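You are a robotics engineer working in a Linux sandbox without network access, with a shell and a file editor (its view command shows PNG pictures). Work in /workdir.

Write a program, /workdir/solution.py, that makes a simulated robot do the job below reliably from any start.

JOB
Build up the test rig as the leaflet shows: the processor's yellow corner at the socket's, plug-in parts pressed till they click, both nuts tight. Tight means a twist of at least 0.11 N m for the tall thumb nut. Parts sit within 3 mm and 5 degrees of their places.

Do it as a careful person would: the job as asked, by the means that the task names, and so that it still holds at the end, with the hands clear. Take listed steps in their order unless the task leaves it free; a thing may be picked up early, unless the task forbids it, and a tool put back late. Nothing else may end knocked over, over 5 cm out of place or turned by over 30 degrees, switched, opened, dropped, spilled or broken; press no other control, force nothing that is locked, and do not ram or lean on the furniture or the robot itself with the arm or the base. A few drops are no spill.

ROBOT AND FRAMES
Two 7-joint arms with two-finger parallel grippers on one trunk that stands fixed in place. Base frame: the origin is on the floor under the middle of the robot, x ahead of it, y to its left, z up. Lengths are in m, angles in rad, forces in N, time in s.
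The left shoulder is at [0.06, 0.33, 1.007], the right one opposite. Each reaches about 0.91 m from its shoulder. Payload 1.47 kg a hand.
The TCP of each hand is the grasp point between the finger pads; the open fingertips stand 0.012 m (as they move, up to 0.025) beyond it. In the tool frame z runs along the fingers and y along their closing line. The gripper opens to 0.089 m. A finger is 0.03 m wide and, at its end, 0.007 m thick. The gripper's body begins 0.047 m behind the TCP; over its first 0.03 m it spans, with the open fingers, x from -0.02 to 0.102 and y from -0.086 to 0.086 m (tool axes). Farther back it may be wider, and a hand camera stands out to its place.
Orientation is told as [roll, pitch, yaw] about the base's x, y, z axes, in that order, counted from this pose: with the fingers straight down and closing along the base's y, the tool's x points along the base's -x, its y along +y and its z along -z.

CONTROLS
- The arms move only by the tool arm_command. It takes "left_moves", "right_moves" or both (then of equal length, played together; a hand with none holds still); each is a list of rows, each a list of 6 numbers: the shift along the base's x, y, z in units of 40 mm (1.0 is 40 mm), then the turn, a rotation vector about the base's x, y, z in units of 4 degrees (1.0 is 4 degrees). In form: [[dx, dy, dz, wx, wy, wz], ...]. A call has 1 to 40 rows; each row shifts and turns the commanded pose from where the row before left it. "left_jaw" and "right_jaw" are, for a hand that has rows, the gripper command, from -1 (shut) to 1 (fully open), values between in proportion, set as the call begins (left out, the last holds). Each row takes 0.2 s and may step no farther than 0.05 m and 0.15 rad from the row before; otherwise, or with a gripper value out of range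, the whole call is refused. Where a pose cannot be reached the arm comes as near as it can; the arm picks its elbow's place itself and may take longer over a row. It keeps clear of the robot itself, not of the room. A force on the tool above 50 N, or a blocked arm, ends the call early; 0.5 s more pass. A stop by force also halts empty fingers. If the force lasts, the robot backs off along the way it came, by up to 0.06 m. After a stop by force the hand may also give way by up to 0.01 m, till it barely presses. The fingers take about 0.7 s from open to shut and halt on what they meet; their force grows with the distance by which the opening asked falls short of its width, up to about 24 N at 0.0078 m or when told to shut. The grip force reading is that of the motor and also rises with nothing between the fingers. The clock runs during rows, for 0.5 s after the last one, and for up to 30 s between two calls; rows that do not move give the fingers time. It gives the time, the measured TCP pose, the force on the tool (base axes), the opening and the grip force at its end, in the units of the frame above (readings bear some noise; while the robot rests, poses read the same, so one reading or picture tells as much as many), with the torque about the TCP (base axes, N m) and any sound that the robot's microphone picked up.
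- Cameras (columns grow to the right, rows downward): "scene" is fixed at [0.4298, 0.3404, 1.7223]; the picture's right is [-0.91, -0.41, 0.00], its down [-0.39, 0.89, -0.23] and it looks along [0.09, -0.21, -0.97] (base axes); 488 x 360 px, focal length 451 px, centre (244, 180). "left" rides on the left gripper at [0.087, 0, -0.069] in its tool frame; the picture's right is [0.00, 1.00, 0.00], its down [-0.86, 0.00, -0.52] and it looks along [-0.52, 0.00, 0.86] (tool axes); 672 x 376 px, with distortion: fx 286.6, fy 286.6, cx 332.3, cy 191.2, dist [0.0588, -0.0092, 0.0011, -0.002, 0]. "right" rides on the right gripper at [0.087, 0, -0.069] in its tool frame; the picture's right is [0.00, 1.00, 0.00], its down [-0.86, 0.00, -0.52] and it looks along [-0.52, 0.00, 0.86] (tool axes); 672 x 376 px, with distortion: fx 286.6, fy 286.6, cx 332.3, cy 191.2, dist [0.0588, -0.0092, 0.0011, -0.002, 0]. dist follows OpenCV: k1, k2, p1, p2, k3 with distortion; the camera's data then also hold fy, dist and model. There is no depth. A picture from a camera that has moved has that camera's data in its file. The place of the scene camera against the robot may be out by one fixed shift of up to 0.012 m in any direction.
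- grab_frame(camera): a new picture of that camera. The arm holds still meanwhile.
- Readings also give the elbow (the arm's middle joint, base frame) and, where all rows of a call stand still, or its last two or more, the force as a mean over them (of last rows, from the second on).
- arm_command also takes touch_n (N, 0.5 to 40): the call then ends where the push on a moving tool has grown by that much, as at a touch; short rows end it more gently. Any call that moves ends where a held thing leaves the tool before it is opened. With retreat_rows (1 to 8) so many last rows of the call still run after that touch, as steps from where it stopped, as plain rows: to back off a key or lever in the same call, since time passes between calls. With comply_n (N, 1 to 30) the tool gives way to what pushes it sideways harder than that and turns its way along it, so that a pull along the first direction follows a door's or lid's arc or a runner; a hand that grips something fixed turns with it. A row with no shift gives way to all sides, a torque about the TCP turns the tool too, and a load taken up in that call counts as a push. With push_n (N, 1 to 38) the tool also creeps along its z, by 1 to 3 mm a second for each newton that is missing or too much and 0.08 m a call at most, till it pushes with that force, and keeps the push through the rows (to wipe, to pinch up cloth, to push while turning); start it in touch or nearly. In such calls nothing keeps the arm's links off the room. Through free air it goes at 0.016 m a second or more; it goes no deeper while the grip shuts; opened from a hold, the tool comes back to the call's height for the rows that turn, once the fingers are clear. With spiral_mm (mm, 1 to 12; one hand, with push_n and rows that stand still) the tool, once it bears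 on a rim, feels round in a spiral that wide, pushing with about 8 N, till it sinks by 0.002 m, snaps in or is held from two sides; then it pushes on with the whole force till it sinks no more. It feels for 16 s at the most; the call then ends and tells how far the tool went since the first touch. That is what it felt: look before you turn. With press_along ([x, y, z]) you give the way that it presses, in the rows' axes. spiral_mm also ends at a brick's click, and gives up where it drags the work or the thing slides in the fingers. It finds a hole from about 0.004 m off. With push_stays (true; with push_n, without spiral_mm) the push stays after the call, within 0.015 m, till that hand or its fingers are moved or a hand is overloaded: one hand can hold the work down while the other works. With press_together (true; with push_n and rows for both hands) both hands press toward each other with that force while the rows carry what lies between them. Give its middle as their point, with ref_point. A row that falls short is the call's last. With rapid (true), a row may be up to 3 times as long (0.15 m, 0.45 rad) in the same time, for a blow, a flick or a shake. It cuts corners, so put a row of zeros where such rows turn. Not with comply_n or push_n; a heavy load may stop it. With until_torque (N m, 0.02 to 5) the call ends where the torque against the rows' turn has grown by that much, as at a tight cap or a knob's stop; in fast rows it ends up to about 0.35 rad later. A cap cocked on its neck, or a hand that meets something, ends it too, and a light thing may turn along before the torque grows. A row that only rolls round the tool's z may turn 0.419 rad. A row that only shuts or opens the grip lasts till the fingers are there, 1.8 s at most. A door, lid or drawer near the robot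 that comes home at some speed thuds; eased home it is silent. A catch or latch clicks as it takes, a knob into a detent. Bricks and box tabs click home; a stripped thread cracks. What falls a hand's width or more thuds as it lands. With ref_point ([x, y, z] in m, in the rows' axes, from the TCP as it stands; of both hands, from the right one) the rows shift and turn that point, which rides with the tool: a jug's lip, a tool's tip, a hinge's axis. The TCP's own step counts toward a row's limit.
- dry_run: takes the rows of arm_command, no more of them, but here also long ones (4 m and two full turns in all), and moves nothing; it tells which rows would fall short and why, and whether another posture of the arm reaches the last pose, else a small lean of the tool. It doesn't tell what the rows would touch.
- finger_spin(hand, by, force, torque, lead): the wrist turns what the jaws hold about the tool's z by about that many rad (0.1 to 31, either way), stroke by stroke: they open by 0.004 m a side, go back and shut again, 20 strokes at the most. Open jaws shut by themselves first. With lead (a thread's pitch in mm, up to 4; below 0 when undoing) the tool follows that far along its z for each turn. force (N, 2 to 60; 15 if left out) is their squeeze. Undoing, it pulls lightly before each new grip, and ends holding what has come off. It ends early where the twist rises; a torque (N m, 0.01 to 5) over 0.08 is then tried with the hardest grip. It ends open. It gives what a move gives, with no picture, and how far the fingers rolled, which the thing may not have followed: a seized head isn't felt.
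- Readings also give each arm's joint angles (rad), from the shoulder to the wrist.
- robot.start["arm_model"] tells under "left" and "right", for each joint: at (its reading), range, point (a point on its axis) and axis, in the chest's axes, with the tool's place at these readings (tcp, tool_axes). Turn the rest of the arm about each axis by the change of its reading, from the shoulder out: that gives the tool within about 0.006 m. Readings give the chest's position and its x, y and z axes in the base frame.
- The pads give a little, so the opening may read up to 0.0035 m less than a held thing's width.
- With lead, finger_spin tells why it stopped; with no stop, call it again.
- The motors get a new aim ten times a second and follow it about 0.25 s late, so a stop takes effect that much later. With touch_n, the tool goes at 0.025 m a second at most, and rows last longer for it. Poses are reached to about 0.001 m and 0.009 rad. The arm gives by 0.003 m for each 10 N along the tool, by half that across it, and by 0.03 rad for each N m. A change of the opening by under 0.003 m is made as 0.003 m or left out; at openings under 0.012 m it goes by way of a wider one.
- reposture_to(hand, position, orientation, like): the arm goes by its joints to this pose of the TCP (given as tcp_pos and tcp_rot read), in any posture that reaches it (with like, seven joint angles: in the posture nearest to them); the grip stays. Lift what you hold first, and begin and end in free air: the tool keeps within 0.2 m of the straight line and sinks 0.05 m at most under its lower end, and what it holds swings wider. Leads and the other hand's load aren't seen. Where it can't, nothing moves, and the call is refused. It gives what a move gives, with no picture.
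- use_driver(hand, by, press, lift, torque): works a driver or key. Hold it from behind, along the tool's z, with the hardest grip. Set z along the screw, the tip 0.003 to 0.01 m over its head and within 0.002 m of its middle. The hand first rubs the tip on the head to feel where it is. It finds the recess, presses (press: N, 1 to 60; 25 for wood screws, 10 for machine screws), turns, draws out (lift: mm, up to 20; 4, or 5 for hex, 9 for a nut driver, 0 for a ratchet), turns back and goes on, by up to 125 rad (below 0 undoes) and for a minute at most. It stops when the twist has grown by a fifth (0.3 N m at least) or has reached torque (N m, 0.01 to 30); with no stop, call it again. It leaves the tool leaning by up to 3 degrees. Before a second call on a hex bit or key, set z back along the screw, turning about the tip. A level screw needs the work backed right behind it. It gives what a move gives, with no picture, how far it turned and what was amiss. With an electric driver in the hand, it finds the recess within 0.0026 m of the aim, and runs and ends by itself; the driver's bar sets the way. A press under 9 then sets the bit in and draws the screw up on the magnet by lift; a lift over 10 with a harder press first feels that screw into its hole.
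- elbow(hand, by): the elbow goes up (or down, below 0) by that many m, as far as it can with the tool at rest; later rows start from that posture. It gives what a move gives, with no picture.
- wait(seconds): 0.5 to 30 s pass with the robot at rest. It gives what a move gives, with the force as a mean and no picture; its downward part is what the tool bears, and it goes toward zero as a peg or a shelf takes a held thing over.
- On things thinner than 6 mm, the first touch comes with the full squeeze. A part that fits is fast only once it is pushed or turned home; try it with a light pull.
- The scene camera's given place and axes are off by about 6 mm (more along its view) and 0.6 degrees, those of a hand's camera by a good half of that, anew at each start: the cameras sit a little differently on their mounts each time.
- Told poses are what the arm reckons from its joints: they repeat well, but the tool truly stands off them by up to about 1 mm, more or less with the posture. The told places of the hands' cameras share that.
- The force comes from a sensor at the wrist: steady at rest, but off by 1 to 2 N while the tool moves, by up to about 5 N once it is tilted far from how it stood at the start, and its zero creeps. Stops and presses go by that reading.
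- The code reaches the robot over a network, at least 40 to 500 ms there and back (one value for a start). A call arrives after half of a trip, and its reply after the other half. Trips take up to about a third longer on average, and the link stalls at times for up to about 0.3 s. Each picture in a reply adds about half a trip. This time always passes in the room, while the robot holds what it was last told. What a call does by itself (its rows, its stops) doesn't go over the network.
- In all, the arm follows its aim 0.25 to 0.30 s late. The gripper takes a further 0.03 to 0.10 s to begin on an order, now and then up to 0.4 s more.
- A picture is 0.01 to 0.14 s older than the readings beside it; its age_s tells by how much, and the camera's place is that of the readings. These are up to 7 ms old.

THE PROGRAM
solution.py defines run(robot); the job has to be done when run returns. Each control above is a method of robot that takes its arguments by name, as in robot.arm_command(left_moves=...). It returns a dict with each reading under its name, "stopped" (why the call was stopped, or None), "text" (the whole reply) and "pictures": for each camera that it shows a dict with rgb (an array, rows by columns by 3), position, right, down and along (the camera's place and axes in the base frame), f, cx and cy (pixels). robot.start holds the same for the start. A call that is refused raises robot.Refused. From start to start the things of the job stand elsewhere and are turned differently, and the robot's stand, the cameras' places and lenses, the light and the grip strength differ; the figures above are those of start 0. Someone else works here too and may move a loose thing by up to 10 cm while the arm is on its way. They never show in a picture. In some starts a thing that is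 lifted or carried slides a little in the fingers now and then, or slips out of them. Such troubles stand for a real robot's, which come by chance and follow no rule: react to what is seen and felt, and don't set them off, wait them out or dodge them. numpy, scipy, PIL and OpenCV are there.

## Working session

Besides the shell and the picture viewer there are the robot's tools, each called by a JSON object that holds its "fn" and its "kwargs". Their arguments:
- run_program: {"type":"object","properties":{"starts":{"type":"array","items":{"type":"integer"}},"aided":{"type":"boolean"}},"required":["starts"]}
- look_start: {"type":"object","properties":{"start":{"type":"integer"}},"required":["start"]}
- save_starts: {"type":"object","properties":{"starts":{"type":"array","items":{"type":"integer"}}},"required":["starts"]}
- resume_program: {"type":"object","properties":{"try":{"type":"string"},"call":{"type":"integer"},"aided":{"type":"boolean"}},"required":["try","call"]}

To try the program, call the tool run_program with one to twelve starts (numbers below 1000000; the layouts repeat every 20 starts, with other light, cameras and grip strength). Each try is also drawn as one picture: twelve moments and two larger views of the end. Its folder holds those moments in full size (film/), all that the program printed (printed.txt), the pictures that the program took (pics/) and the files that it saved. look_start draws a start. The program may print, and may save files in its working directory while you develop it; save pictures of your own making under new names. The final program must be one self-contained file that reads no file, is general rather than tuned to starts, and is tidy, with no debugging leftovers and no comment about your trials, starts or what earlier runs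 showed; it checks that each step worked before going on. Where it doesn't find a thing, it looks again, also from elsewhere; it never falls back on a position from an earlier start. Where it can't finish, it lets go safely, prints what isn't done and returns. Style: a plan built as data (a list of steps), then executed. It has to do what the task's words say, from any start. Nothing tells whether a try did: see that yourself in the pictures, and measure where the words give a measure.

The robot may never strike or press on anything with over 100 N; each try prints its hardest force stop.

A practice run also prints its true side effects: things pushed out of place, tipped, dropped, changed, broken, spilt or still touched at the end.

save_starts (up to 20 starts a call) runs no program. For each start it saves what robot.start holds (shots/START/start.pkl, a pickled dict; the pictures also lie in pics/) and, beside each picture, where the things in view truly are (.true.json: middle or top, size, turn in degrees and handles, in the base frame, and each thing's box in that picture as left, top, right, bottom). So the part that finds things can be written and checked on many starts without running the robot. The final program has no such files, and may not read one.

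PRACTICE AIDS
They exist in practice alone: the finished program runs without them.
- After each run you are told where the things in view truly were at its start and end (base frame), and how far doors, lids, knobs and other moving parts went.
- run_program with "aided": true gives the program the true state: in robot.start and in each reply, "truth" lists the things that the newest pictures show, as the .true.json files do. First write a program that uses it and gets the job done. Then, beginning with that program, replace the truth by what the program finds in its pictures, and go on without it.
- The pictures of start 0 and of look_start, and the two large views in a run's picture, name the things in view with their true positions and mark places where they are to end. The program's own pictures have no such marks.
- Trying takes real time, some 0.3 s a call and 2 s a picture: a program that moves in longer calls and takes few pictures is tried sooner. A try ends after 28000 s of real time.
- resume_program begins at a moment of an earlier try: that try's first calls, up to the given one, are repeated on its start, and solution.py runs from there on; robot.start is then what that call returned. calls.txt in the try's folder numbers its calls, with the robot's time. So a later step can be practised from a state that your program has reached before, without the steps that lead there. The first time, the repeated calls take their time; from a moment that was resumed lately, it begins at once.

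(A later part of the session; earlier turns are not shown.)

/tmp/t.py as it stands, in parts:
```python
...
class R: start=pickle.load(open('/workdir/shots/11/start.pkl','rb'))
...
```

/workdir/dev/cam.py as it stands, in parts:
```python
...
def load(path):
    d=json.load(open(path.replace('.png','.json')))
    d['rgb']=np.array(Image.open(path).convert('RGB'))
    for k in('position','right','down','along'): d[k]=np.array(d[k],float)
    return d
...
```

```bash
cd /workdir && cat dev/ba1.py dev/ba2.py dev/sh.py dev/e4.py
```

```text
import sys
from cam import *
from scipy.spatial.transform import Rotation as Rot
from scipy.optimize import least_squares
from xlib import rpy
np.set_printoptions(suppress=True,linewidth=150)
L=pickle.load(open(sys.argv[1],'rb')); hand=sys.argv[2]
V=[p for p in L if p['hand']==hand and p['tag']=='rig']
c=np.array(eval(sys.argv[3]));z0=0.752
s=0.0004;n=700
def world(u,v,z): return np.stack([c[0]+(n/2-v)*s,c[1]+(n/2-u)*s,np.full_like(u,z,dtype=float)],-1)
uu,vv=np.meshgrid(np.arange(n,dtype=float),np.arange(n,dtype=float))
def moved(p,d):
    A=axes(p); q=dict(p); q['position']=p['position']+d[:3]@A/1000
    B=Rot.from_rotvec(d[3:6]/1000).as_matrix().T@A; q['right'],q['down'],q['along']=B; return q
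def ortho(p,z):
    m=project(p,world(uu,vv,z)).astype(np.float32);o=cv2.remap(p['rgb'],m[...,0],m[...,1],cv2.INTER_CUBIC).astype(np.float32)
    b=cv2.medianBlur(o.astype(np.uint8),9).astype(np.float32)
    green=((b[...,1]>b[...,0]+6)&(b[...,1]>b[...,2]+2)&(b[...,1]<190)).astype(np.uint8)
    green=cv2.erode(green,np.ones((21,21),np.uint8))
    g=o[...,0]-cv2.GaussianBlur(o[...,0],(0,0),4)
    return cv2.GaussianBlur(g,(0,0),0.8),green
D=np.zeros((len(V),6));z=z0
for it,sr in enumerate((24,8,3)):
    Q=[moved(p,d) for p,d in zip(V,D)]
    O=[ortho(p,z) for p in Q]; M=[]
    for i in range(len(V)):
        pts=cv2.goodFeaturesToTrack(O[i][0],60,0.05,14,mask=O[i][1]).reshape(-1,2).astype(int)
        for j in range(i+1,len(V)):
            for u,v in pts:
                w=12
                if min(u,v)<w+sr+1 or max(u,v)>n-w-sr-2 or not O[j][1][v,u]: continue
                r=cv2.matchTemplate(O[j][0][v-w-sr:v+w+sr+1,u-w-sr:u+w+sr+1],O[i][0][v-w:v+w+1,u-w:u+w+1],cv2.TM_CCOEFF_NORMED)
                _,mx,_,(a,b)=cv2.minMaxLoc(r)
                if mx<0.75 or min(a,b)<1 or max(a,b)>2*sr-1: continue
                da=(r[b,a+1]-r[b,a-1])/2/(2*r[b,a]-r[b,a+1]-r[b,a-1]);db=(r[b+1,a]-r[b-1,a])/2/(2*r[b,a]-r[b+1,a]-r[b-1,a])
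                M.append((i,j,*project(Q[i],world(np.float64(u),np.float64(v),z)),*project(Q[j],world(np.float64(u+a+da-sr),np.float64(v+b+db-sr),z))))
    M=np.array(M);I=M[:,0].astype(int);J=M[:,1].astype(int)
    K,Dd=KD(V[0]); na=np.c_[cv2.undistortPoints(M[:,2:4].reshape(-1,1,2),K,Dd).reshape(-1,2),np.ones(len(M))];nb=np.c_[cv2.undistortPoints(M[:,4:6].reshape(-1,1,2),K,Dd).reshape(-1,2),np.ones(len(M))]
    def res(x,VV,sig):
        Q=[moved(p,x[:6]+x[8+6*k:14+6*k]) for k,p in enumerate(VV)]
        A=np.array([axes(q) for q in Q]);P=np.array([q['position'] for q in Q]);zz=z0+x[6]/1000
        def hit(nn,I):
            nn=nn*[1+x[7]/1000,1+x[7]/1000,1]
            r=np.einsum('ni,nij->nj',nn,A[I]);return (P[I]+r*((zz-P[I,2])/r[:,2])[:,None])[:,:2]
        return np.r_[((hit(na,I)-hit(nb,J))*(0.36/(P[I,2]+P[J,2]-2*zz))[:,None]).ravel()*1000/0.1,[x[6]/0.3],x[:6]/5,x[7]/10,(x[8:].reshape(-1,6)/sig).ravel()]
    sig=np.array([.3,.3,.3,1,1,1])
    o=least_squares(res,np.zeros(8+6*len(V)),args=(V,sig),loss='soft_l1');x=o.x
    D=x[:6]+x[8:].reshape(-1,6);z=z0+x[6]/1000
    print(len(M),'rms',np.median(abs(o.fun[:2*len(M)]))*0.148,x[:8].round(2))
def show(x,VV):
    for p,d in zip(VV,x[8:].reshape(-1,6)): print((d[:3]@axes(p)).round(2),(d[3:]@axes(p)).round(1))
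show(x,V)
V2=[]
for p in V:
    r=p['reading'];R=rpy(r[hand+'_tcp_rot']);t=np.array(r[hand+'_tcp_pos']);q=dict(p)
    q['position']=t+R@[0.087,0,-0.069];q['right'],q['down'],q['along']=np.array([[0,1,0],[-.8563,0,-.5165],[-.5165,0,.8563]])@R.T;V2.append(q)
o=least_squares(res,x,args=(V2,sig),loss='soft_l1');print('tcp based',o.x[:8].round(2));show(o.x,V2)
# speckle bundle adjustment of a log with 'tool' poses -> mounts
import re,sys
s=open('ba1.py').read()
s=s.replace("V=[p for p in L if p['hand']==hand and p['tag']=='rig']","""V=[p for p in L if p['hand']==hand and p['tag']=='rig']
for p in V:
    R=p['tool'][:3,:3];p['position']=p['tool'][:3,3]/1000+R@[0.087,0,-0.069];p['right'],p['down'],p['along']=np.array([[0,1,0],[-.8563,0,-.5165],[-.5165,0,.8563]])@R.T""")
s=s[:s.index('V2=[]')].replace("x[7]/10,","x[7]/0.1,")+"pickle.dump((x[:6],D),open(f'mount_{hand}.pkl','wb'))"
exec(s)
import pickle,sys,numpy as np,cv2
from PIL import Image,ImageDraw
def grid(ims,out,cols,labels=None):
    ims=[Image.fromarray(np.ascontiguousarray(i).astype(np.uint8)) for i in ims]
    w=max(i.size[0] for i in ims);h=max(i.size[1] for i in ims)
    W=Image.new('RGB',(w*cols,h*((len(ims)+cols-1)//cols)))
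    for k,im in enumerate(ims):
        if labels: ImageDraw.Draw(im).text((3,3),str(labels[k]),fill=(255,255,0))
        W.paste(im,((k%cols)*w,(k//cols)*h))
    W.save(out)
def up(rgb,s,g=0.8): return cv2.resize((255*(rgb[::-1,::-1]/255.)**g).astype(np.uint8),None,fx=s,fy=s,interpolation=cv2.INTER_CUBIC)
if __name__=='__main__':
    L=pickle.load(open(sys.argv[1],'rb')); idx=eval(sys.argv[2])
    grid([up(L[i]['rgb'],float(sys.argv[4])) for i in idx],'/workdir/v/a.png',int(sys.argv[3]),[f"{i} {L[i]['tag']}" for i in idx])
import pickle
np.set_printoptions(suppress=True,precision=2,linewidth=160)
def run(robot):
    link=Link(robot); A={s:Arm(link,s) for s in('left','right')}; log=[]
    def snap(a,tag):
        p=robot.grab_frame(camera=a.side)['pictures'][a.side]
        log.append(dict(p,hand=a.side,tag=tag,tool=a.pose,opening=a.opening,reading={k:v for k,v in link.reply.items() if k not in('pictures','text')},tools={s:(b.pose,b.opening) for s,b in A.items()}))
    def info(a,goal,tag=''):
        s,t=gap(goal,a.pose); print(tag,a.side,link.reply['time'],s,t*1000,a.reading('joint angles'),a.force)
    def viewpose(target,yaw,h,ahead):
        # camera h above target, target `ahead` in front of camera
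        T=tool_pose(target,yaw); return T@frame((ahead-87,0,69-h))
    def swing(a,goal):
        a.swing_to(goal); info(a,goal,'swing')
    def look(a,target,yaw,specs,tag):
        g=viewpose(target,yaw,*specs[0]); top=raised(g,max(0,930-g[2,3]))
        if a.kinematics.posture(g) is None or a.kinematics.posture(top) is None: print('no',target,yaw); return
        if a.pose[2,3]<925: a.move(raised(a.aim,930-a.aim[2,3]),40)
        swing(a,top)
        for sp in specs:
            g=viewpose(target,yaw,*sp); a.move(g,40); info(a,g); snap(a,tag)
    l,r=A['left'],A['right']; rig=np.array([381,-30,752.])
    try:
        swing(l,tool_pose((330,480,980),-90))
        for yaw in(0,-90,180,90): look(r,rig,yaw,[(230,125),(160,130),(150,70)],'rig')
        for yaw in(-90,180,90): look(r,np.array([300,-225,752.]),yaw,[(150,70),(140,115)],'small')
        for yaw in(-45,-135,135,45): look(r,np.array([470,-235,745.]),yaw,[(150,80),(130,130)],'loose')
        r.move(raised(r.aim,120),40)
        for p in((280,-258,900),(293,-294,900)):
            try:
                g=tool_pose(p,-90); swing(r,g); r.move(raised(g,-75)); info(r,raised(g,-75)); r.move(raised(g,30))
            except Trouble as e: print(e)
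        swing(r,tool_pose((330,-480,980),90))
        for yaw in(0,-90,180,90): look(l,rig,yaw,[(230,125),(150,100)],'rig')
        for yaw in(30,-90,180,90):
            look(l,np.array([300,183,760.]),yaw,[(160,90)],'pad')
            look(l,np.array([460,183,790.]),yaw,[(160,70),(150,130)],'pad')
        l.move(raised(l.aim,60),40)
        g=tool_pose((330,400,930),-90); swing(l,g)
        for w in(88.9,66,44,22,0):
            l.move(raised(g,-155),40,opening=w); l.grip(w); snap(l,'jaw')
            goal=raised(g,-185); st=l.command(l.rows_to(goal,1.5),goal,touch_n=2)
            print(w,l.opening,l.pose[:3,3],l.force,link.reply['time'],st and st[:20])
        for k in range(4):
            goal=raised(l.aim,-2); l.command(l.rows_to(goal,2)+[[0]*6]*2,goal); info(l,goal,'press')
        l.move(g)
        # one gripper seen by the other
        g=tool_pose((430,60,930),180); swing(l,g)
        swing(r,tool_pose((430,-130,1000),90))
        g=tool_pose((430,-130,930),90,-35); r.move(g)
        for w in(0,30,88.9): l.grip(w); snap(r,'other')
        swing(l,tool_pose((430,80,930),90))
        for w in(88.9,30,0): l.grip(w); snap(r,'other')
    finally:
        pickle.dump(log,open('log.pkl','wb'))
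```

View /workdir/v/leaflet.png

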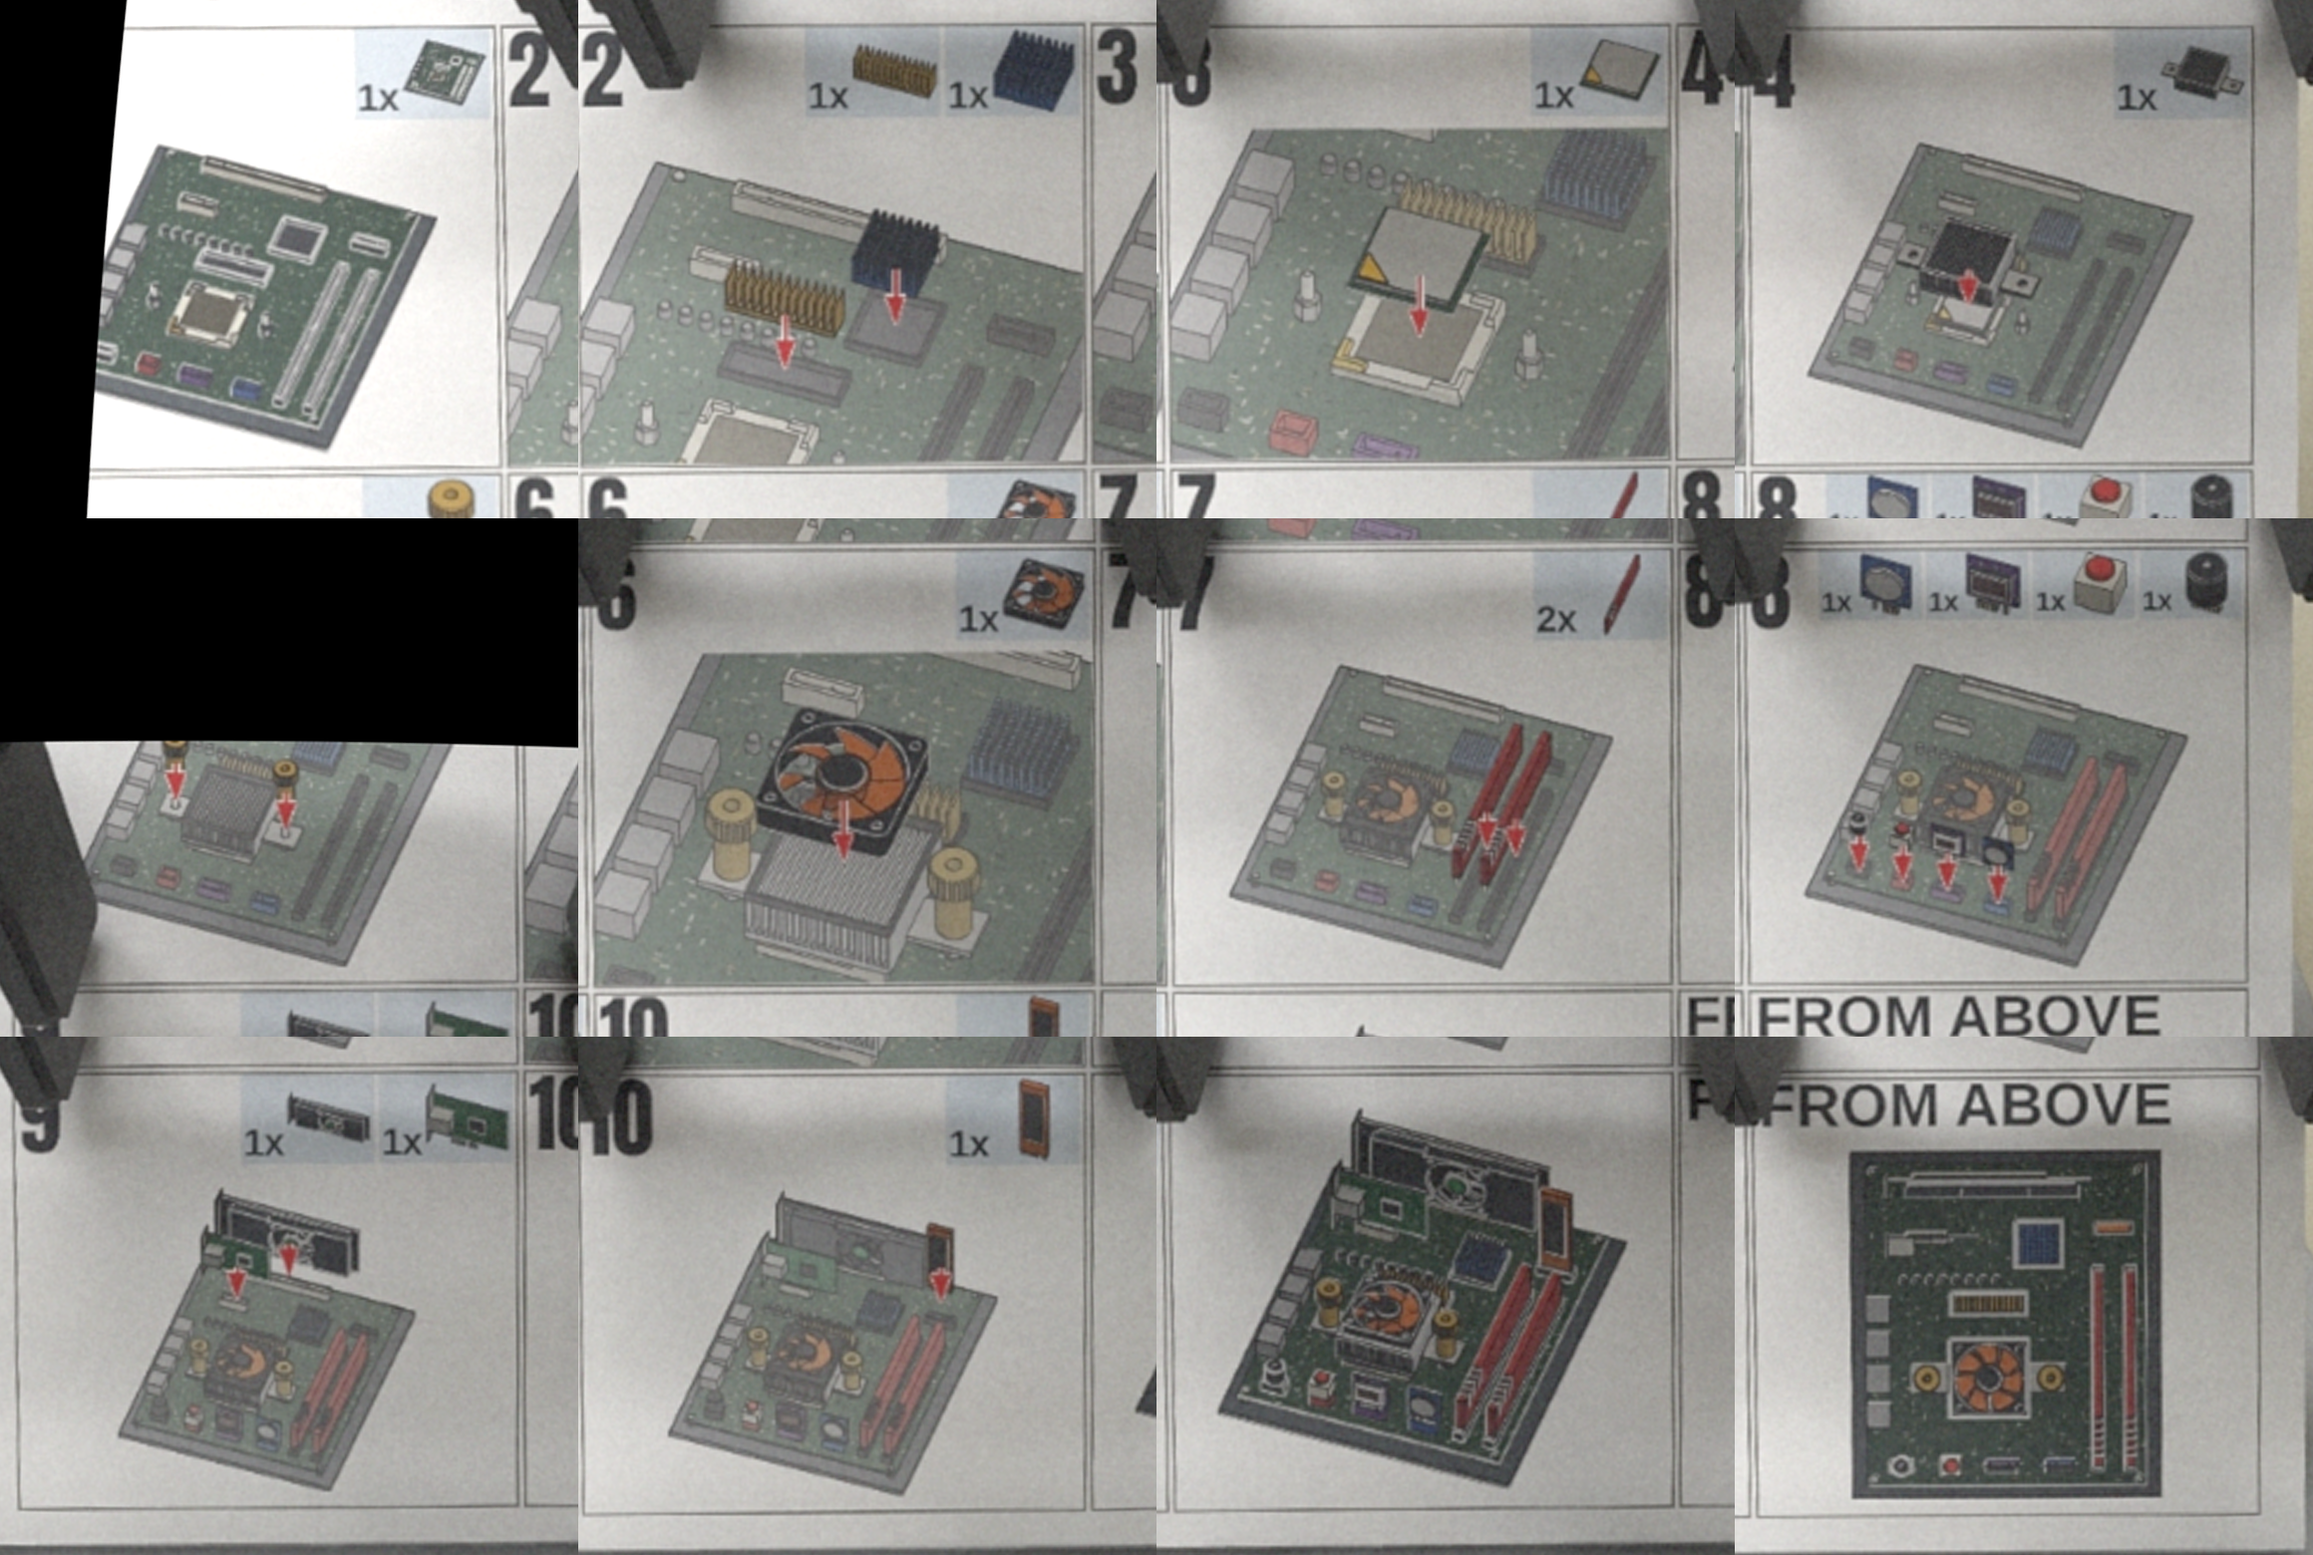

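```bash
cd /workdir/dev && python3 sh.py ../runs/005_start11/log.pkl "[1,2,8,11]" 2 1.4; cat ../shots/11/pics/*scene*.true.json | head -60; ls ../shots/11 ../shots/11/pics
```

```text
{"time_s": 0.0, "things": [{"name": "test rig", "centre": [0.381, -0.03, 0.76], "size": [0.21, 0.236, 0.039], "yaw": -93.0, "tilt": 0, "foot_top_z": [0.74, 0.779], "box": [189, 134, 334, 278]}, {"name": "test processor", "centre": [0.275, -0.207, 0.76], "size": [0.04, 0.04, 0.005], "yaw": -90.0, "tilt": 0, "foot_top_z": [0.758, 0.763], "box": [286, 281, 313, 310]}, {"name": "processor cooler", "centre": [0.36, -0.214, 0.752], "size": [0.104, 0.055, 0.024], "yaw": -89.0, "tilt": 0, "foot_top_z": [0.74, 0.764], "box": [302, 245, 348, 284]}, {"name": "memory module", "centre": [0.36, 0.183, 0.765], "size": [0.006, 0.133, 0.034], "yaw": -178.0, "tilt": 0, "foot_top_z": [0.748, 0.782], "box": [152, 129, 204, 169]}, {"name": "memory module", "centre": [0.402, 0.184, 0.765], "size": [0.006, 0.133, 0.034], "yaw": -178.0, "tilt": 0, "foot_top_z": [0.748, 0.782], "box": [164, 114, 216, 154]}, {"name": "graphics card", "centre": [0.494, 0.188, 0.783], "size": [0.138, 0.015, 0.07], "yaw": -88.0, "tilt": 2, "foot_top_z": [0.748, 0.818], "box": [187, 82, 242, 121]}, {"name": "network card", "centre": [0.441, 0.219, 0.778], "size": [0.063, 0.016, 0.06], "yaw": -88.0, "tilt": 2, "foot_top_z": [0.748, 0.808], "box": [173, 94, 203, 119]}, {"name": "flash drive", "centre": [0.448, 0.139, 0.788], "size": [0.022, 0.005, 0.08], "yaw": -88.0, "tilt": 2, "foot_top_z": [0.748, 0.828], "box": [213, 117, 225, 135]}, {"name": "round beeper", "centre": [0.258, 0.222, 0.758], "size": [0.014, 0.014, 0.021], "yaw": -88.0, "tilt": 0, "foot_top_z": [0.748, 0.769], "box": [130, 171, 138, 178]}, {"name": "start module", "centre":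 [0.261, 0.142, 0.759], "size": [0.014, 0.014, 0.022], "yaw": -88.0, "tilt": 0, "foot_top_z": [0.748, 0.77], "box": [159, 192, 168, 201]}, {"name": "code display", "centre": [0.306, 0.224, 0.765], "size": [0.026, 0.006, 0.034], "yaw": -88.0, "tilt": 1, "foot_top_z": [0.748, 0.782], "box": [142, 151, 154, 161]}, {"name": "clock module", "centre": [0.309, 0.144, 0.765], "size": [0.024, 0.006, 0.035], "yaw": -88.0, "tilt": 1, "foot_top_z": [0.748, 0.783], "box": [172, 172, 183, 182]}, {"name": "square heat sink", "centre": [0.538, -0.195, 0.747], "size": [0.028, 0.028, 0.015], "yaw": 85.0, "tilt": 0, "foot_top_z": [0.74, 0.755], "box": [357, 183, 377, 202]}, {"name": "long heat sink", "centre": [0.419, -0.288, 0.746], "size": [0.048, 0.012, 0.018], "yaw": 95.0, "tilt": 90, "foot_top_z": [0.74, 0.752], "box": [359, 254, 384, 274]}, {"name": "tall thumb nut", "centre": [0.255, -0.258, 0.764], "size": [0.018, 0.018, 0.033], "yaw": 90.0, "tilt": 0, "foot_top_z": [0.748, 0.781], "box": [310, 315, 320, 325]}, {"name": "tall thumb nut", "centre": [0.293, -0.294, 0.764], "size": [0.018, 0.018, 0.033], "yaw": 90.0, "tilt": 0, "foot_top_z": [0.748, 0.781], "box": [335, 311, 347, 321]}]}../shots/11:
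pics
start.pkl

../shots/11/pics:
000_left.json
000_left.png
000_left.true.json
000_right.json
000_right.png
000_right.true.json
000_scene.json
000_scene.png
000_scene.true.json
```

View /workdir/v/a.png

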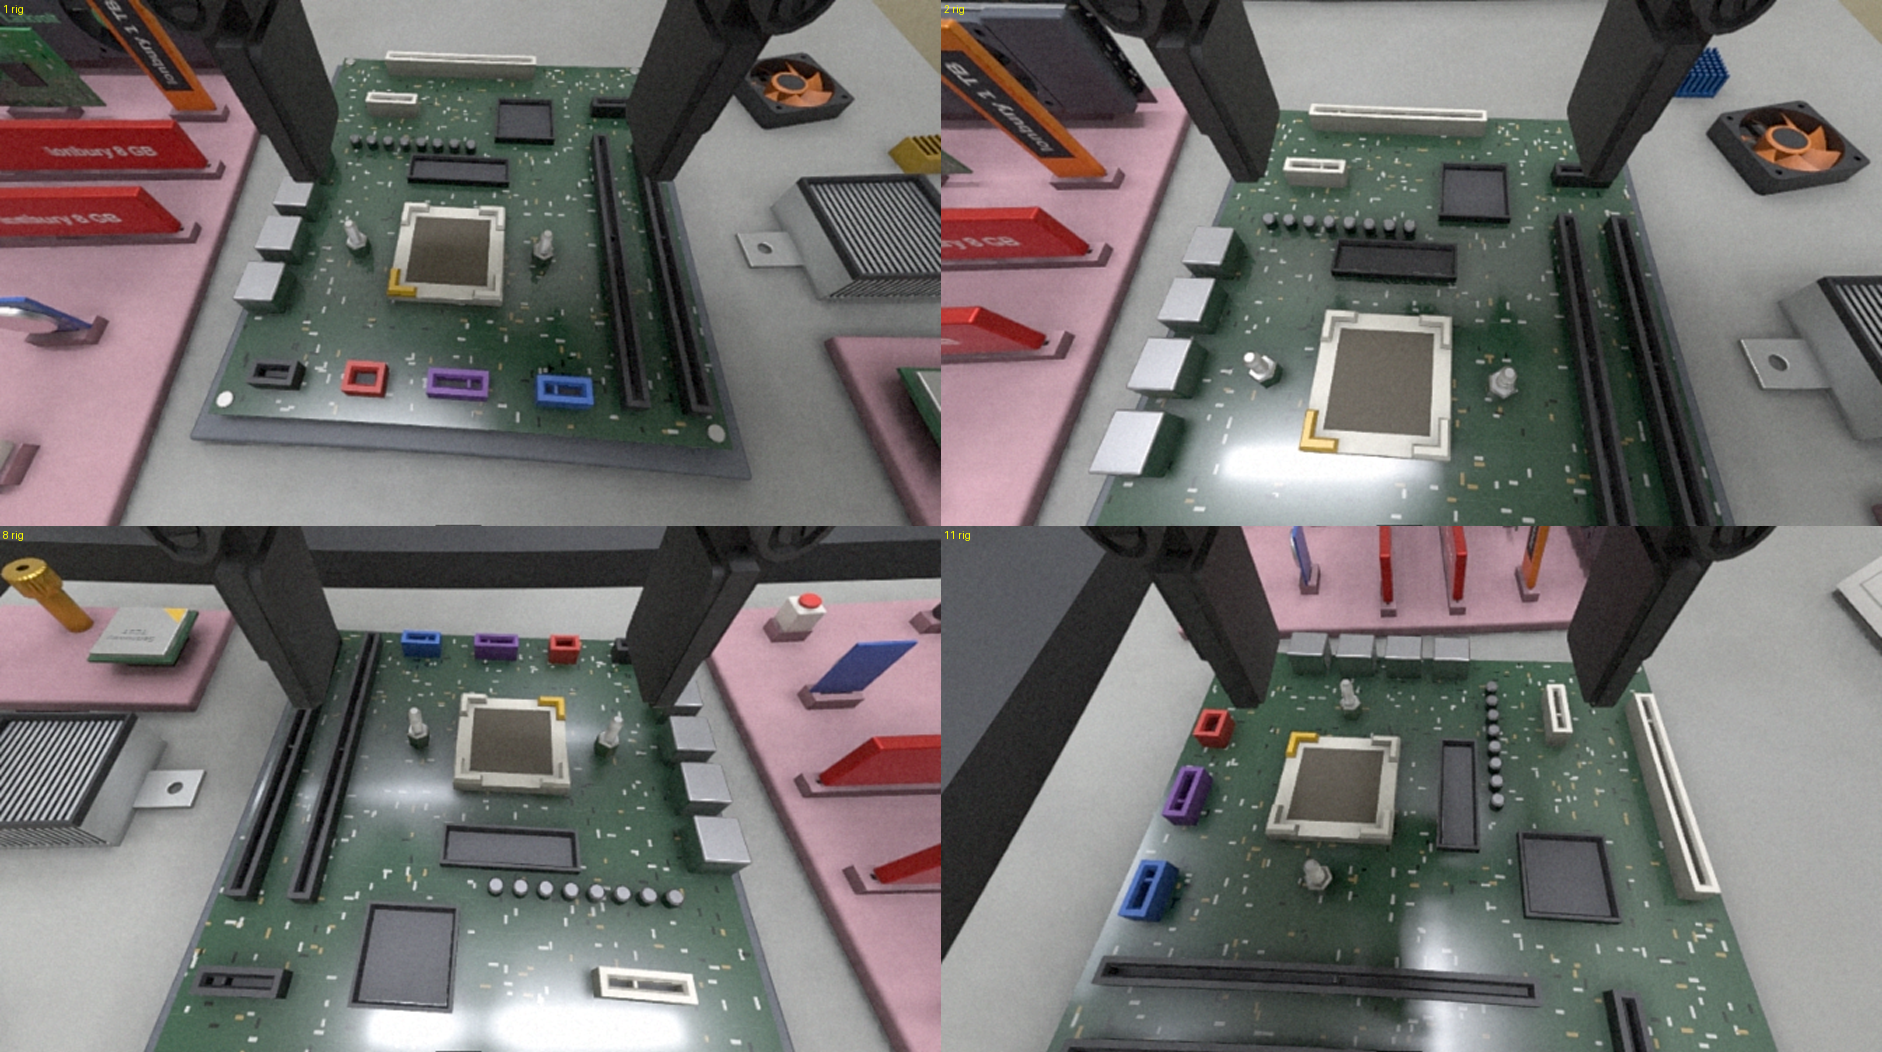

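```bash
cd /workdir/dev && sed -i 's/z0=0.752/z0=0.7576/' ba1.py && (python3 ba2.py ../runs/005_start11/log.pkl right "[0.381,-0.03]" | head -4; python3 ba2.py ../runs/005_start11/log.pkl left "[0.381,-0.03]" | head -4); python3 sh.py ../runs/005_start11/log.pkl "[12,13,14,15,16,17]" 2 1.45
```

```text
2104 rms 0.08490024412230202 [ 3.61 -0.35 -6.72 -0.16 -4.64 13.65 -0.01 -1.27]
2315 rms 0.08134459781519641 [ 2.06 -0.37 -6.78 -0.12  2.11  2.3  -0.01 -1.01]
2348 rms 0.07944000521787495 [ 2.03 -0.38 -6.78 -0.15  2.22  1.98 -0.01 -0.98]
[-0.02 -0.19 -0.02] [ 1.3 -0.4  0.3]
748 rms 0.08710725639841392 [ 20.2    0.9    1.92  -5.81 -74.87 131.4    0.    -0.1 ]
896 rms 0.08149155029528095 [ 3.6  -0.7   0.98 -5.59  3.89  1.27  0.   -0.07]
918 rms 0.08303196408284022 [ 3.61 -0.66  1.02 -5.43  3.85  1.25  0.   -0.1 ]
[-0.08  0.05  0.33] [-1.  -0.3  0.4]
```

View /workdir/v/a.png

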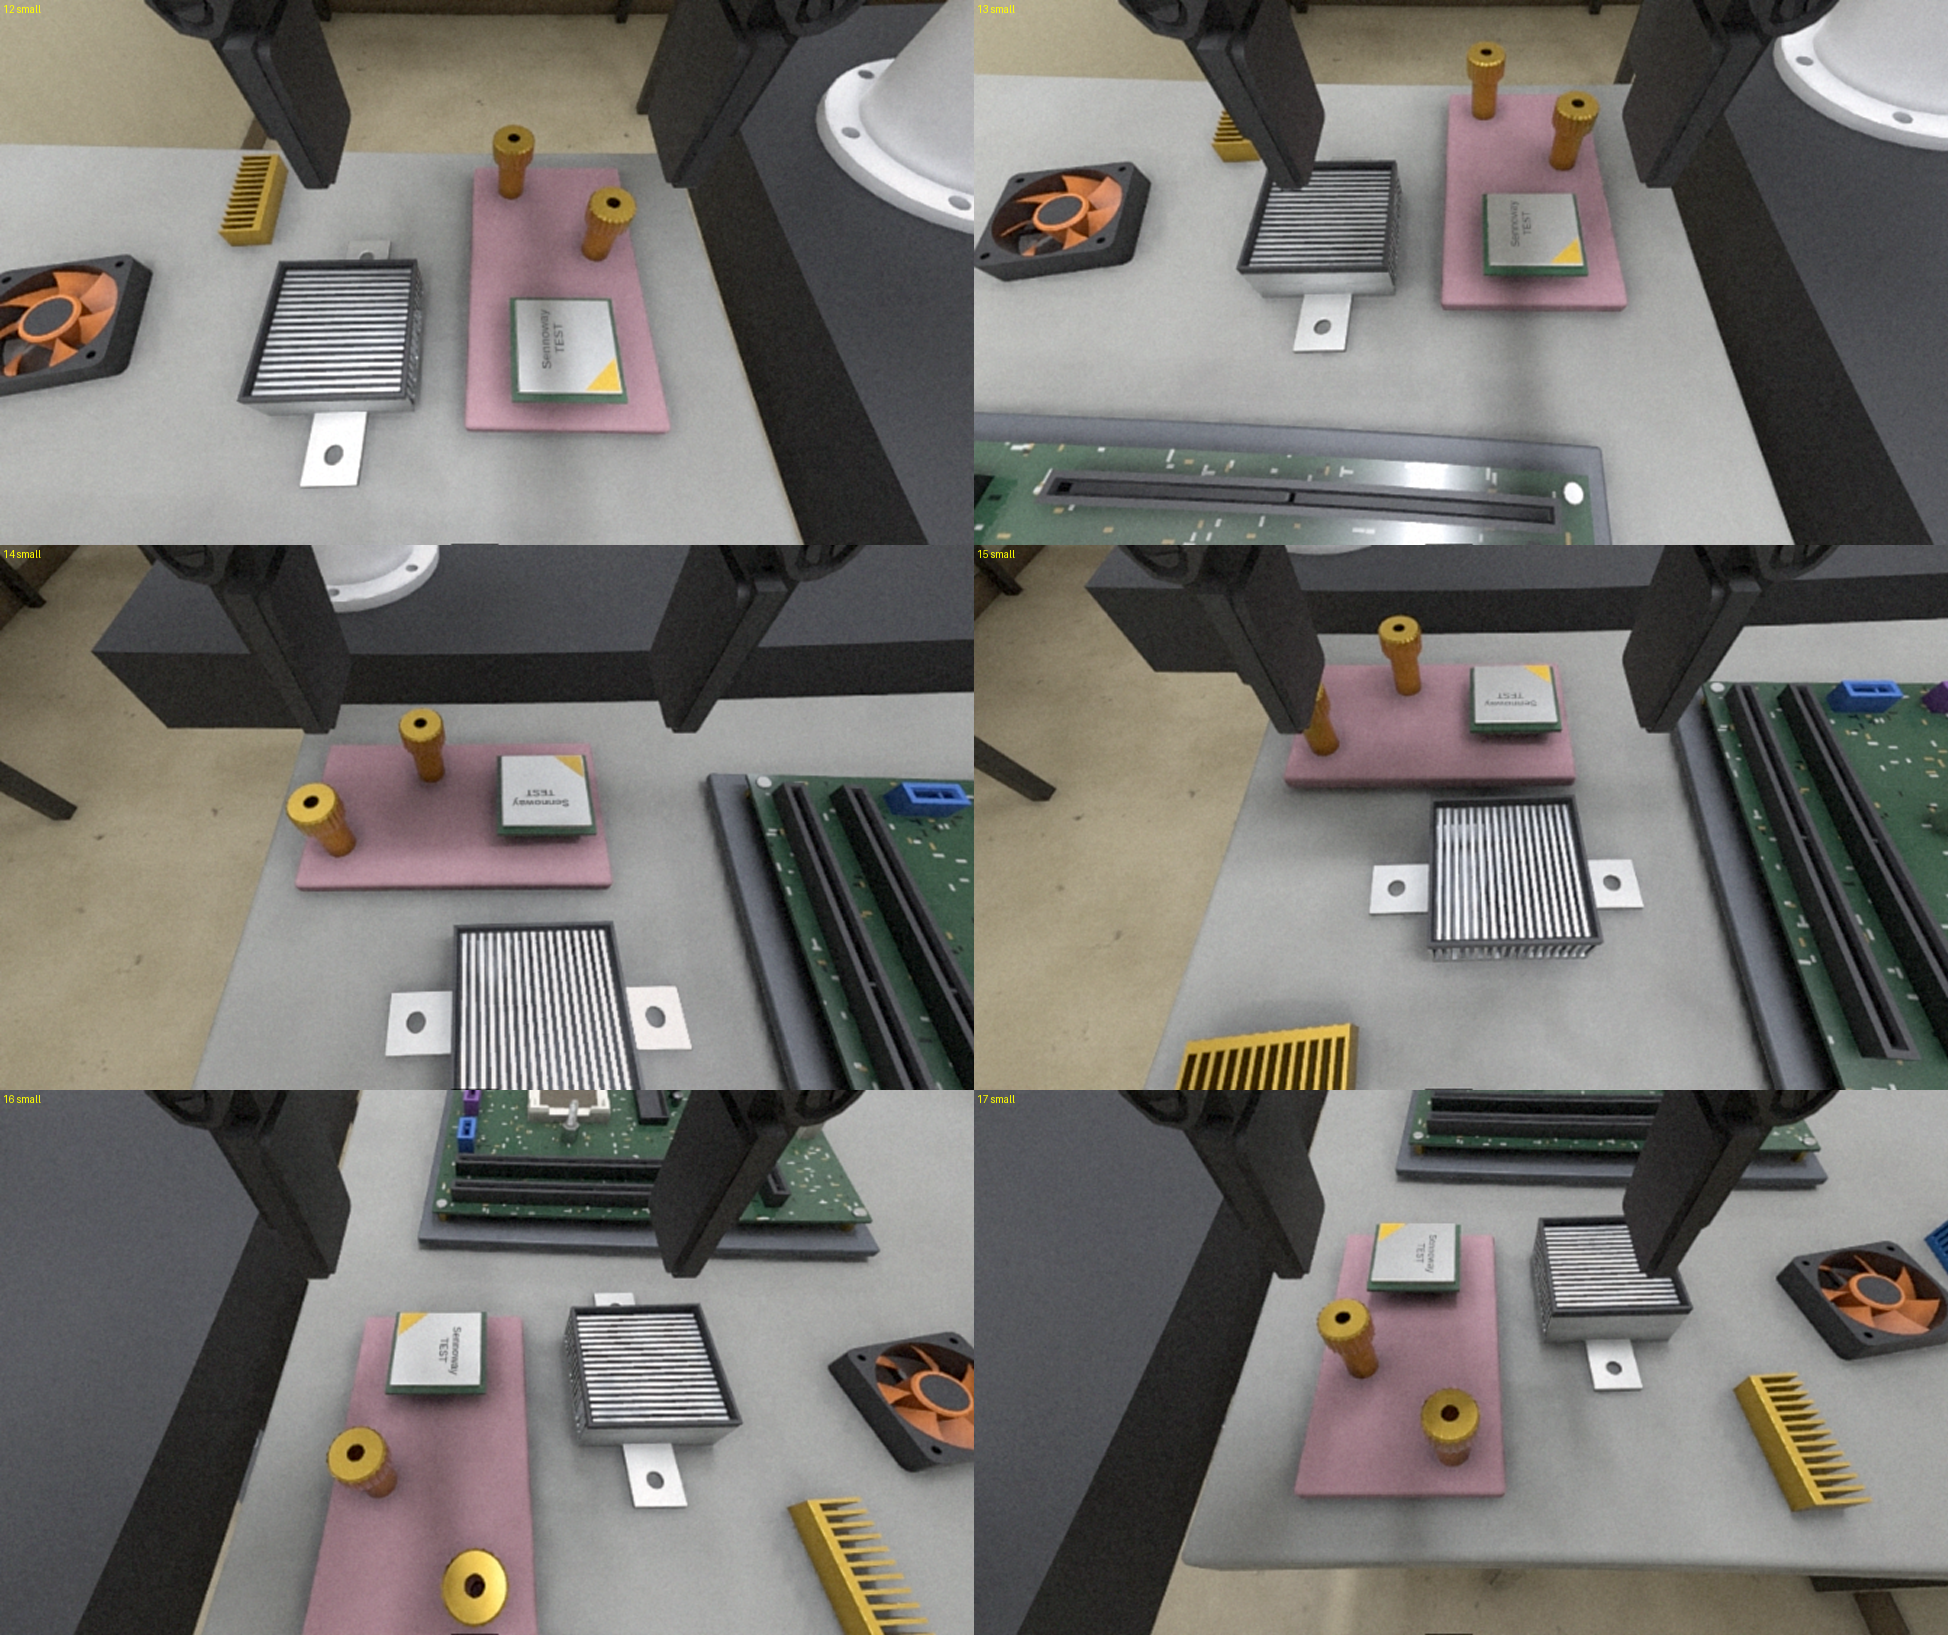

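```bash
cd /workdir && cat > dev/lay.py <<'E'
import json,glob,numpy as np
np.set_printoptions(suppress=True,precision=0,linewidth=250)
def truth(s):
    T={}
    for f in sorted(glob.glob(f'/workdir/shots/{s}/pics/*.true.json')):
        for t in json.load(open(f))['things']: T[(t['name'],tuple(t['centre']))]=t
    return list(T.values())
if __name__=='__main__':
  for s in range(20):
    T=truth(s);g=lambda n:[t for t in T if t['name']==n]
    def rel(ref,names,off):
        if not ref: return 'none'
        c=np.array(ref[0]['centre'][:2])*1000;a=np.radians(ref[0]['yaw']+off);R=np.array([[np.cos(a),np.sin(a)],[-np.sin(a),np.cos(a)]])
        return f"@{c} {ref[0]['yaw']+off:.0f} "+' '.join(f"{n[:4]}{R@(np.array(t['centre'][:2])*1000-c)}{t['yaw']+off-(ref[0]['yaw']+off):.0f}" for n in names for t in g(n))
    print(s,rel(g('graphics card'),['memory module','network card','flash drive','round beeper','start module','code display','clock module'],90))
    print('   ',rel(g('test processor'),['tall thumb nut','test rig'],90), [ (t['name'][:6],t['centre'][:2],t['yaw']) for t in T if t['name'] in('processor cooler','cooler fan','square heat sink','long heat sink')])
E
python3 dev/lay.py
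```

```text
0 @[679. 319.] -2 memo[-134.    0.]270 memo[-92.  -0.]270 netw[-52.  34.]0 flas[-47. -47.]0 roun[-235.   43.]0 star[-235.  -37.]0 code[-187.   44.]0 cloc[-186.  -37.]0
    @[426. -39.] -1 tall[-20. -51.]180 tall[ 18. -87.]180 test[136. 156.]1 [('proces', [0.551, -0.09], 20.0), ('square', [0.412, 0.15], -100.0), ('long h', [0.746, -0.027], 117.0)]
1 @[568. 187.] 3 memo[-135.    1.]-90 memo[-93.   1.]-90 netw[-52.  34.]0 flas[-49. -47.]0 roun[-234.   45.]0 star[-235.  -35.]0 code[-187.   45.]0 cloc[-187.  -35.]0
    @[ 310. -186.] -2 tall[-20. -51.]180 tall[ 17. -86.]180 test[150. 156.]2 [('proces', [0.407, -0.24], 102.0), ('square', [0.498, -0.213], 92.0), ('long h', [0.629, -0.093], 45.0)]
2 @[597. 286.] 0 memo[-135.    0.]-90 memo[-93.   0.]-90 netw[-52.  34.]0 flas[-47. -47.]0 roun[-235.   42.]0 star[-234.  -38.]0 code[-187.   42.]0 cloc[-186.  -38.]0
    @[ 307. -102.] 4 tall[-20. -51.]180 tall[ 19. -87.]180 test[163. 158.]-1 [('proces', [0.497, -0.118], -115.0), ('square', [0.639, 0.026], 44.0), ('long h', [0.694, -0.142], 102.0)]
3 @[571. 276.] 0 memo[-135.    0.]-90 memo[-93.   0.]-90 netw[-53.  33.]0 flas[-48. -47.]0 roun[-235.   43.]0 star[-235.  -37.]0 code[-187.   43.]0 cloc[-187.  -37.]0
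    @[270. -92.] 0 tall[-20. -51.]180 tall[ 18. -87.]180 test[135. 159.]2 [('proces', [0.378, -0.146], -105.0), ('square', [0.595, 0.137], 3.0), ('long h', [0.602, 0.062], -114.0)]
4 @[764. 304.] 1 memo[-134.   -1.]-90 memo[-92.  -0.]-90 netw[-52.  33.]0 flas[-47. -47.]0 roun[-234.   42.]0 star[-235.  -38.]0 code[-186.   42.]0 cloc[-186.  -38.]0
    @[ 505. -103.] 3 tall[-20. -51.]180 tall[ 18. -87.]180 test[101. 174.]-2 [('proces', [0.653, -0.112], 114.0), ('square', [0.811, -0.179], -59.0), ('long h', [0.784, 0.124], -164.0)]
5 @[701. 172.] -4 memo[-134.   -0.]270 memo[-92.  -0.]270 netw[-52.  33.]0 flas[-48. -47.]0 roun[-234.   42.]0 star[-234.  -38.]0 code[-187.   42.]0 cloc[-186.  -38.]0
    @[ 443. -204.] -3 tall[-19. -51.]180 tall[ 19. -87.]180 test[ 94. 177.]4 [('proces', [0.535, -0.218], -91.0), ('square', [0.702, -0.016], -15.0), ('long h', [0.715, -0.196], 51.0)]
6 @[715. 140.] -1 memo[-134.    1.]270 memo[-92.   0.]270 netw[-52.  33.]0 flas[-47. -47.]0 roun[-234.   44.]0 star[-234.  -36.]0 code[-186.   44.]0 cloc[-186.  -36.]0
    @[ 420. -196.] 2 tall[-20. -51.]180 tall[ 18. -87.]180 test[184. 107.]-1 [('proces', [0.52, -0.292], -98.0), ('square', [0.729, -0.315], -70.0), ('long h', [0.732, -0.259], 153.0)]
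7 @[767. 296.] 6 memo[-135.    0.]-90 memo[-93.  -0.]-90 netw[-53.  34.]0 flas[-48. -47.]0 roun[-235.   43.]0 star[-235.  -37.]0 code[-188.   43.]0 cloc[-187.  -37.]0
    @[458. -98.] 8 tall[-20. -52.]180 tall[ 17. -87.]179 test[150. 141.]-8 [('proces', [0.584, -0.136], -84.0), ('square', [0.789, -0.042], 94.0), ('long h', [0.733, -0.155], 5.0)]
8 @[542. 185.] -3 memo[-134.   -1.]270 memo[-92.  -1.]270 netw[-52.  33.]0 flas[-48. -48.]0 roun[-235.   42.]0 star[-234.  -38.]0 code[-186.   42.]0 cloc[-186.  -38.]0
    @[ 329. -199.] -10 tall[-20. -51.]180 tall[ 17. -87.]180 test[ 61. 180.]11 [('proces', [0.451, -0.222], -18.0), ('square', [0.575, -0.203], -124.0), ('long h', [0.583, -0.019], 95.0)]
9 @[564. 293.] 3 memo[-134.    0.]-90 memo[-92.  -0.]-90 netw[-52.  34.]0 flas[-48. -47.]0 roun[-234.   43.]0 star[-234.  -37.]0 code[-187.   43.]0 cloc[-186.  -37.]0
    @[283. -87.] 0 tall[-20. -51.]180 tall[ 18. -87.]180 test[134. 157.]-1 [('proces', [0.392, -0.155], -93.0), ('square', [0.258, 0.045], 30.0), ('long h', [0.365, -0.071], 16.0)]
10 @[629. 177.] 0 memo[-134.    0.]-90 memo[-92.   0.]-90 netw[-52.  34.]0 flas[-47. -47.]0 roun[-234.   43.]0 star[-234.  -37.]0 code[-186.   43.]0 cloc[-186.  -37.]0
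    @[ 372. -196.] 4 tall[-20. -51.]180 tall[ 19. -88.]180 test[188. 148.]-3 [('proces', [0.481, -0.234], 97.0), ('square', [0.563, -0.221], -16.0), ('long h', [0.732, -0.26], -79.0)]
11 @[494. 188.] 2 memo[-134.   -0.]-90 memo[-92.  -1.]-90 netw[-52.  33.]0 flas[-48. -47.]0 roun[-235.   42.]0 star[-234.  -38.]0 code[-187.   43.]0 cloc[-186.  -38.]0
    @[ 275. -207.] 0 tall[-20. -51.]180 tall[ 18. -87.]180 test[106. 177.]-3 [('proces', [0.36, -0.214], -89.0), ('square', [0.538, -0.195], 85.0), ('long h', [0.419, -0.288], 95.0)]
12 @[640. 246.] 7 memo[-135.    0.]-90 memo[-93.   0.]-90 netw[-52.  34.]0 flas[-48. -47.]0 roun[-234.   45.]0 star[-235.  -36.]0 code[-187.   44.]0 cloc[-187.  -36.]0
    @[ 433. -137.] 0 tall[-20. -51.]180 tall[ 18. -87.]180 test[132. 152.]0 [('proces', [0.625, -0.185], 137.0), ('square', [0.734, -0.026], 148.0), ('long h', [0.521, -0.159], 47.0)]
13 @[646. 328.] -4 memo[-134.    2.]270 memo[-92.   1.]270 netw[-53.  34.]0 flas[-48. -46.]0 roun[-235.   45.]0 star[-235.  -35.]0 code[-187.   44.]0 cloc[-187.  -35.]0
    @[428. -59.] -4 tall[-20. -50.]180 tall[ 18. -87.]180 test[ 75. 180.]4 [('proces', [0.344, 0.059], 102.0), ('square', [0.583, -0.155], -151.0), ('long h', [0.683, -0.046], -152.0)]
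14 @[635. 172.] -6 memo[-135.    1.]270 memo[-93.   1.]270 netw[-52.  34.]0 flas[-48. -46.]0 roun[-234.   45.]0 star[-235.  -35.]0 code[-187.   45.]0 cloc[-187.  -36.]0
    @[ 354. -126.] 1 tall[-20. -51.]180 tall[ 17. -87.]180 test[210.  81.]-5 [('proces', [0.485, -0.224], -96.0), ('square', [0.379, -0.055], 127.0), ('long h', [0.647, -0.262], 110.0)]
15 @[637. 232.] -2 memo[-134.    1.]270 memo[-92.   1.]270 netw[-52.  34.]0 flas[-47. -47.]0 roun[-234.   45.]0 star[-235.  -35.]0 code[-186.   45.]0 cloc[-186.  -36.]0
    @[ 438. -156.] -1 tall[-20. -51.]180 tall[ 18. -88.]180 test[124. 173.]1 [('proces', [0.546, -0.172], 59.0), ('square', [0.769, -0.202], 161.0), ('long h', [0.701, -0.175], -24.0)]
16 @[682. 276.] -3 memo[-134.    1.]270 memo[-92.   1.]270 netw[-52.  34.]0 flas[-48. -47.]0 roun[-234.   45.]0 star[-234.  -35.]0 code[-187.   44.]0 cloc[-186.  -36.]0
    @[476. -89.] 3 tall[-21. -51.]180 tall[ 17. -87.]180 test[148. 151.]-1 [('proces', [0.566, -0.112], -89.0), ('square', [0.746, -0.148], 75.0), ('long h', [0.64, -0.171], -113.0)]
17 @[742. 235.] 1 memo[-135.    0.]-90 memo[-93.  -0.]-90 netw[-52.  34.]0 flas[-48. -47.]0 roun[-234.   43.]0 star[-235.  -37.]0 code[-186.   43.]0 cloc[-187.  -37.]0
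    @[ 482. -150.] -11 tall[-21. -51.]180 tall[ 18. -86.]180 test[117. 192.]10 [('proces', [0.597, -0.161], -90.0), ('square', [0.855, -0.245], -107.0), ('long h', [0.778, -0.148], -145.0)]
18 @[571. 288.] -1 memo[-135.   -0.]270 memo[-93.  -1.]270 netw[-53.  33.]0 flas[-48. -48.]0 star[-234.  -37.]0 code[-187.   43.]0 cloc[-186.  -37.]0
    @[335. -97.] -4 tall[-20. -50.]180 tall[ 18. -87.]180 test[102. 176.]3 [('proces', [0.474, -0.139], -13.0), ('square', [0.625, -0.031], 69.0), ('long h', [0.638, 0.041], 113.0), ('cooler', [0.585, -0.156], 173.0)]
19 @[584. 301.] 4 memo[-135.   -2.]-90 memo[-93.  -0.]-90 netw[-53.  33.]0 flas[-47. -48.]0 star[-235.  -39.]0 code[-188.   41.]0 cloc[-186.  -38.]0
    @[389. -96.] -6 tall[-20. -50.]180 tall[ 18. -87.]180 test[ 88. 175.]5 [('proces', [0.481, -0.143], -87.0), ('square', [0.561, -0.195], 180.0), ('long h', [0.679, -0.105], -36.0), ('cooler', [0.587, -0.136], -98.0)]
```

```bash
cd /workdir/dev && python3 sh.py ../runs/005_start11/log.pkl "[34,35,37,39,40,43]" 2 1.45
```

```text
(no output)
```

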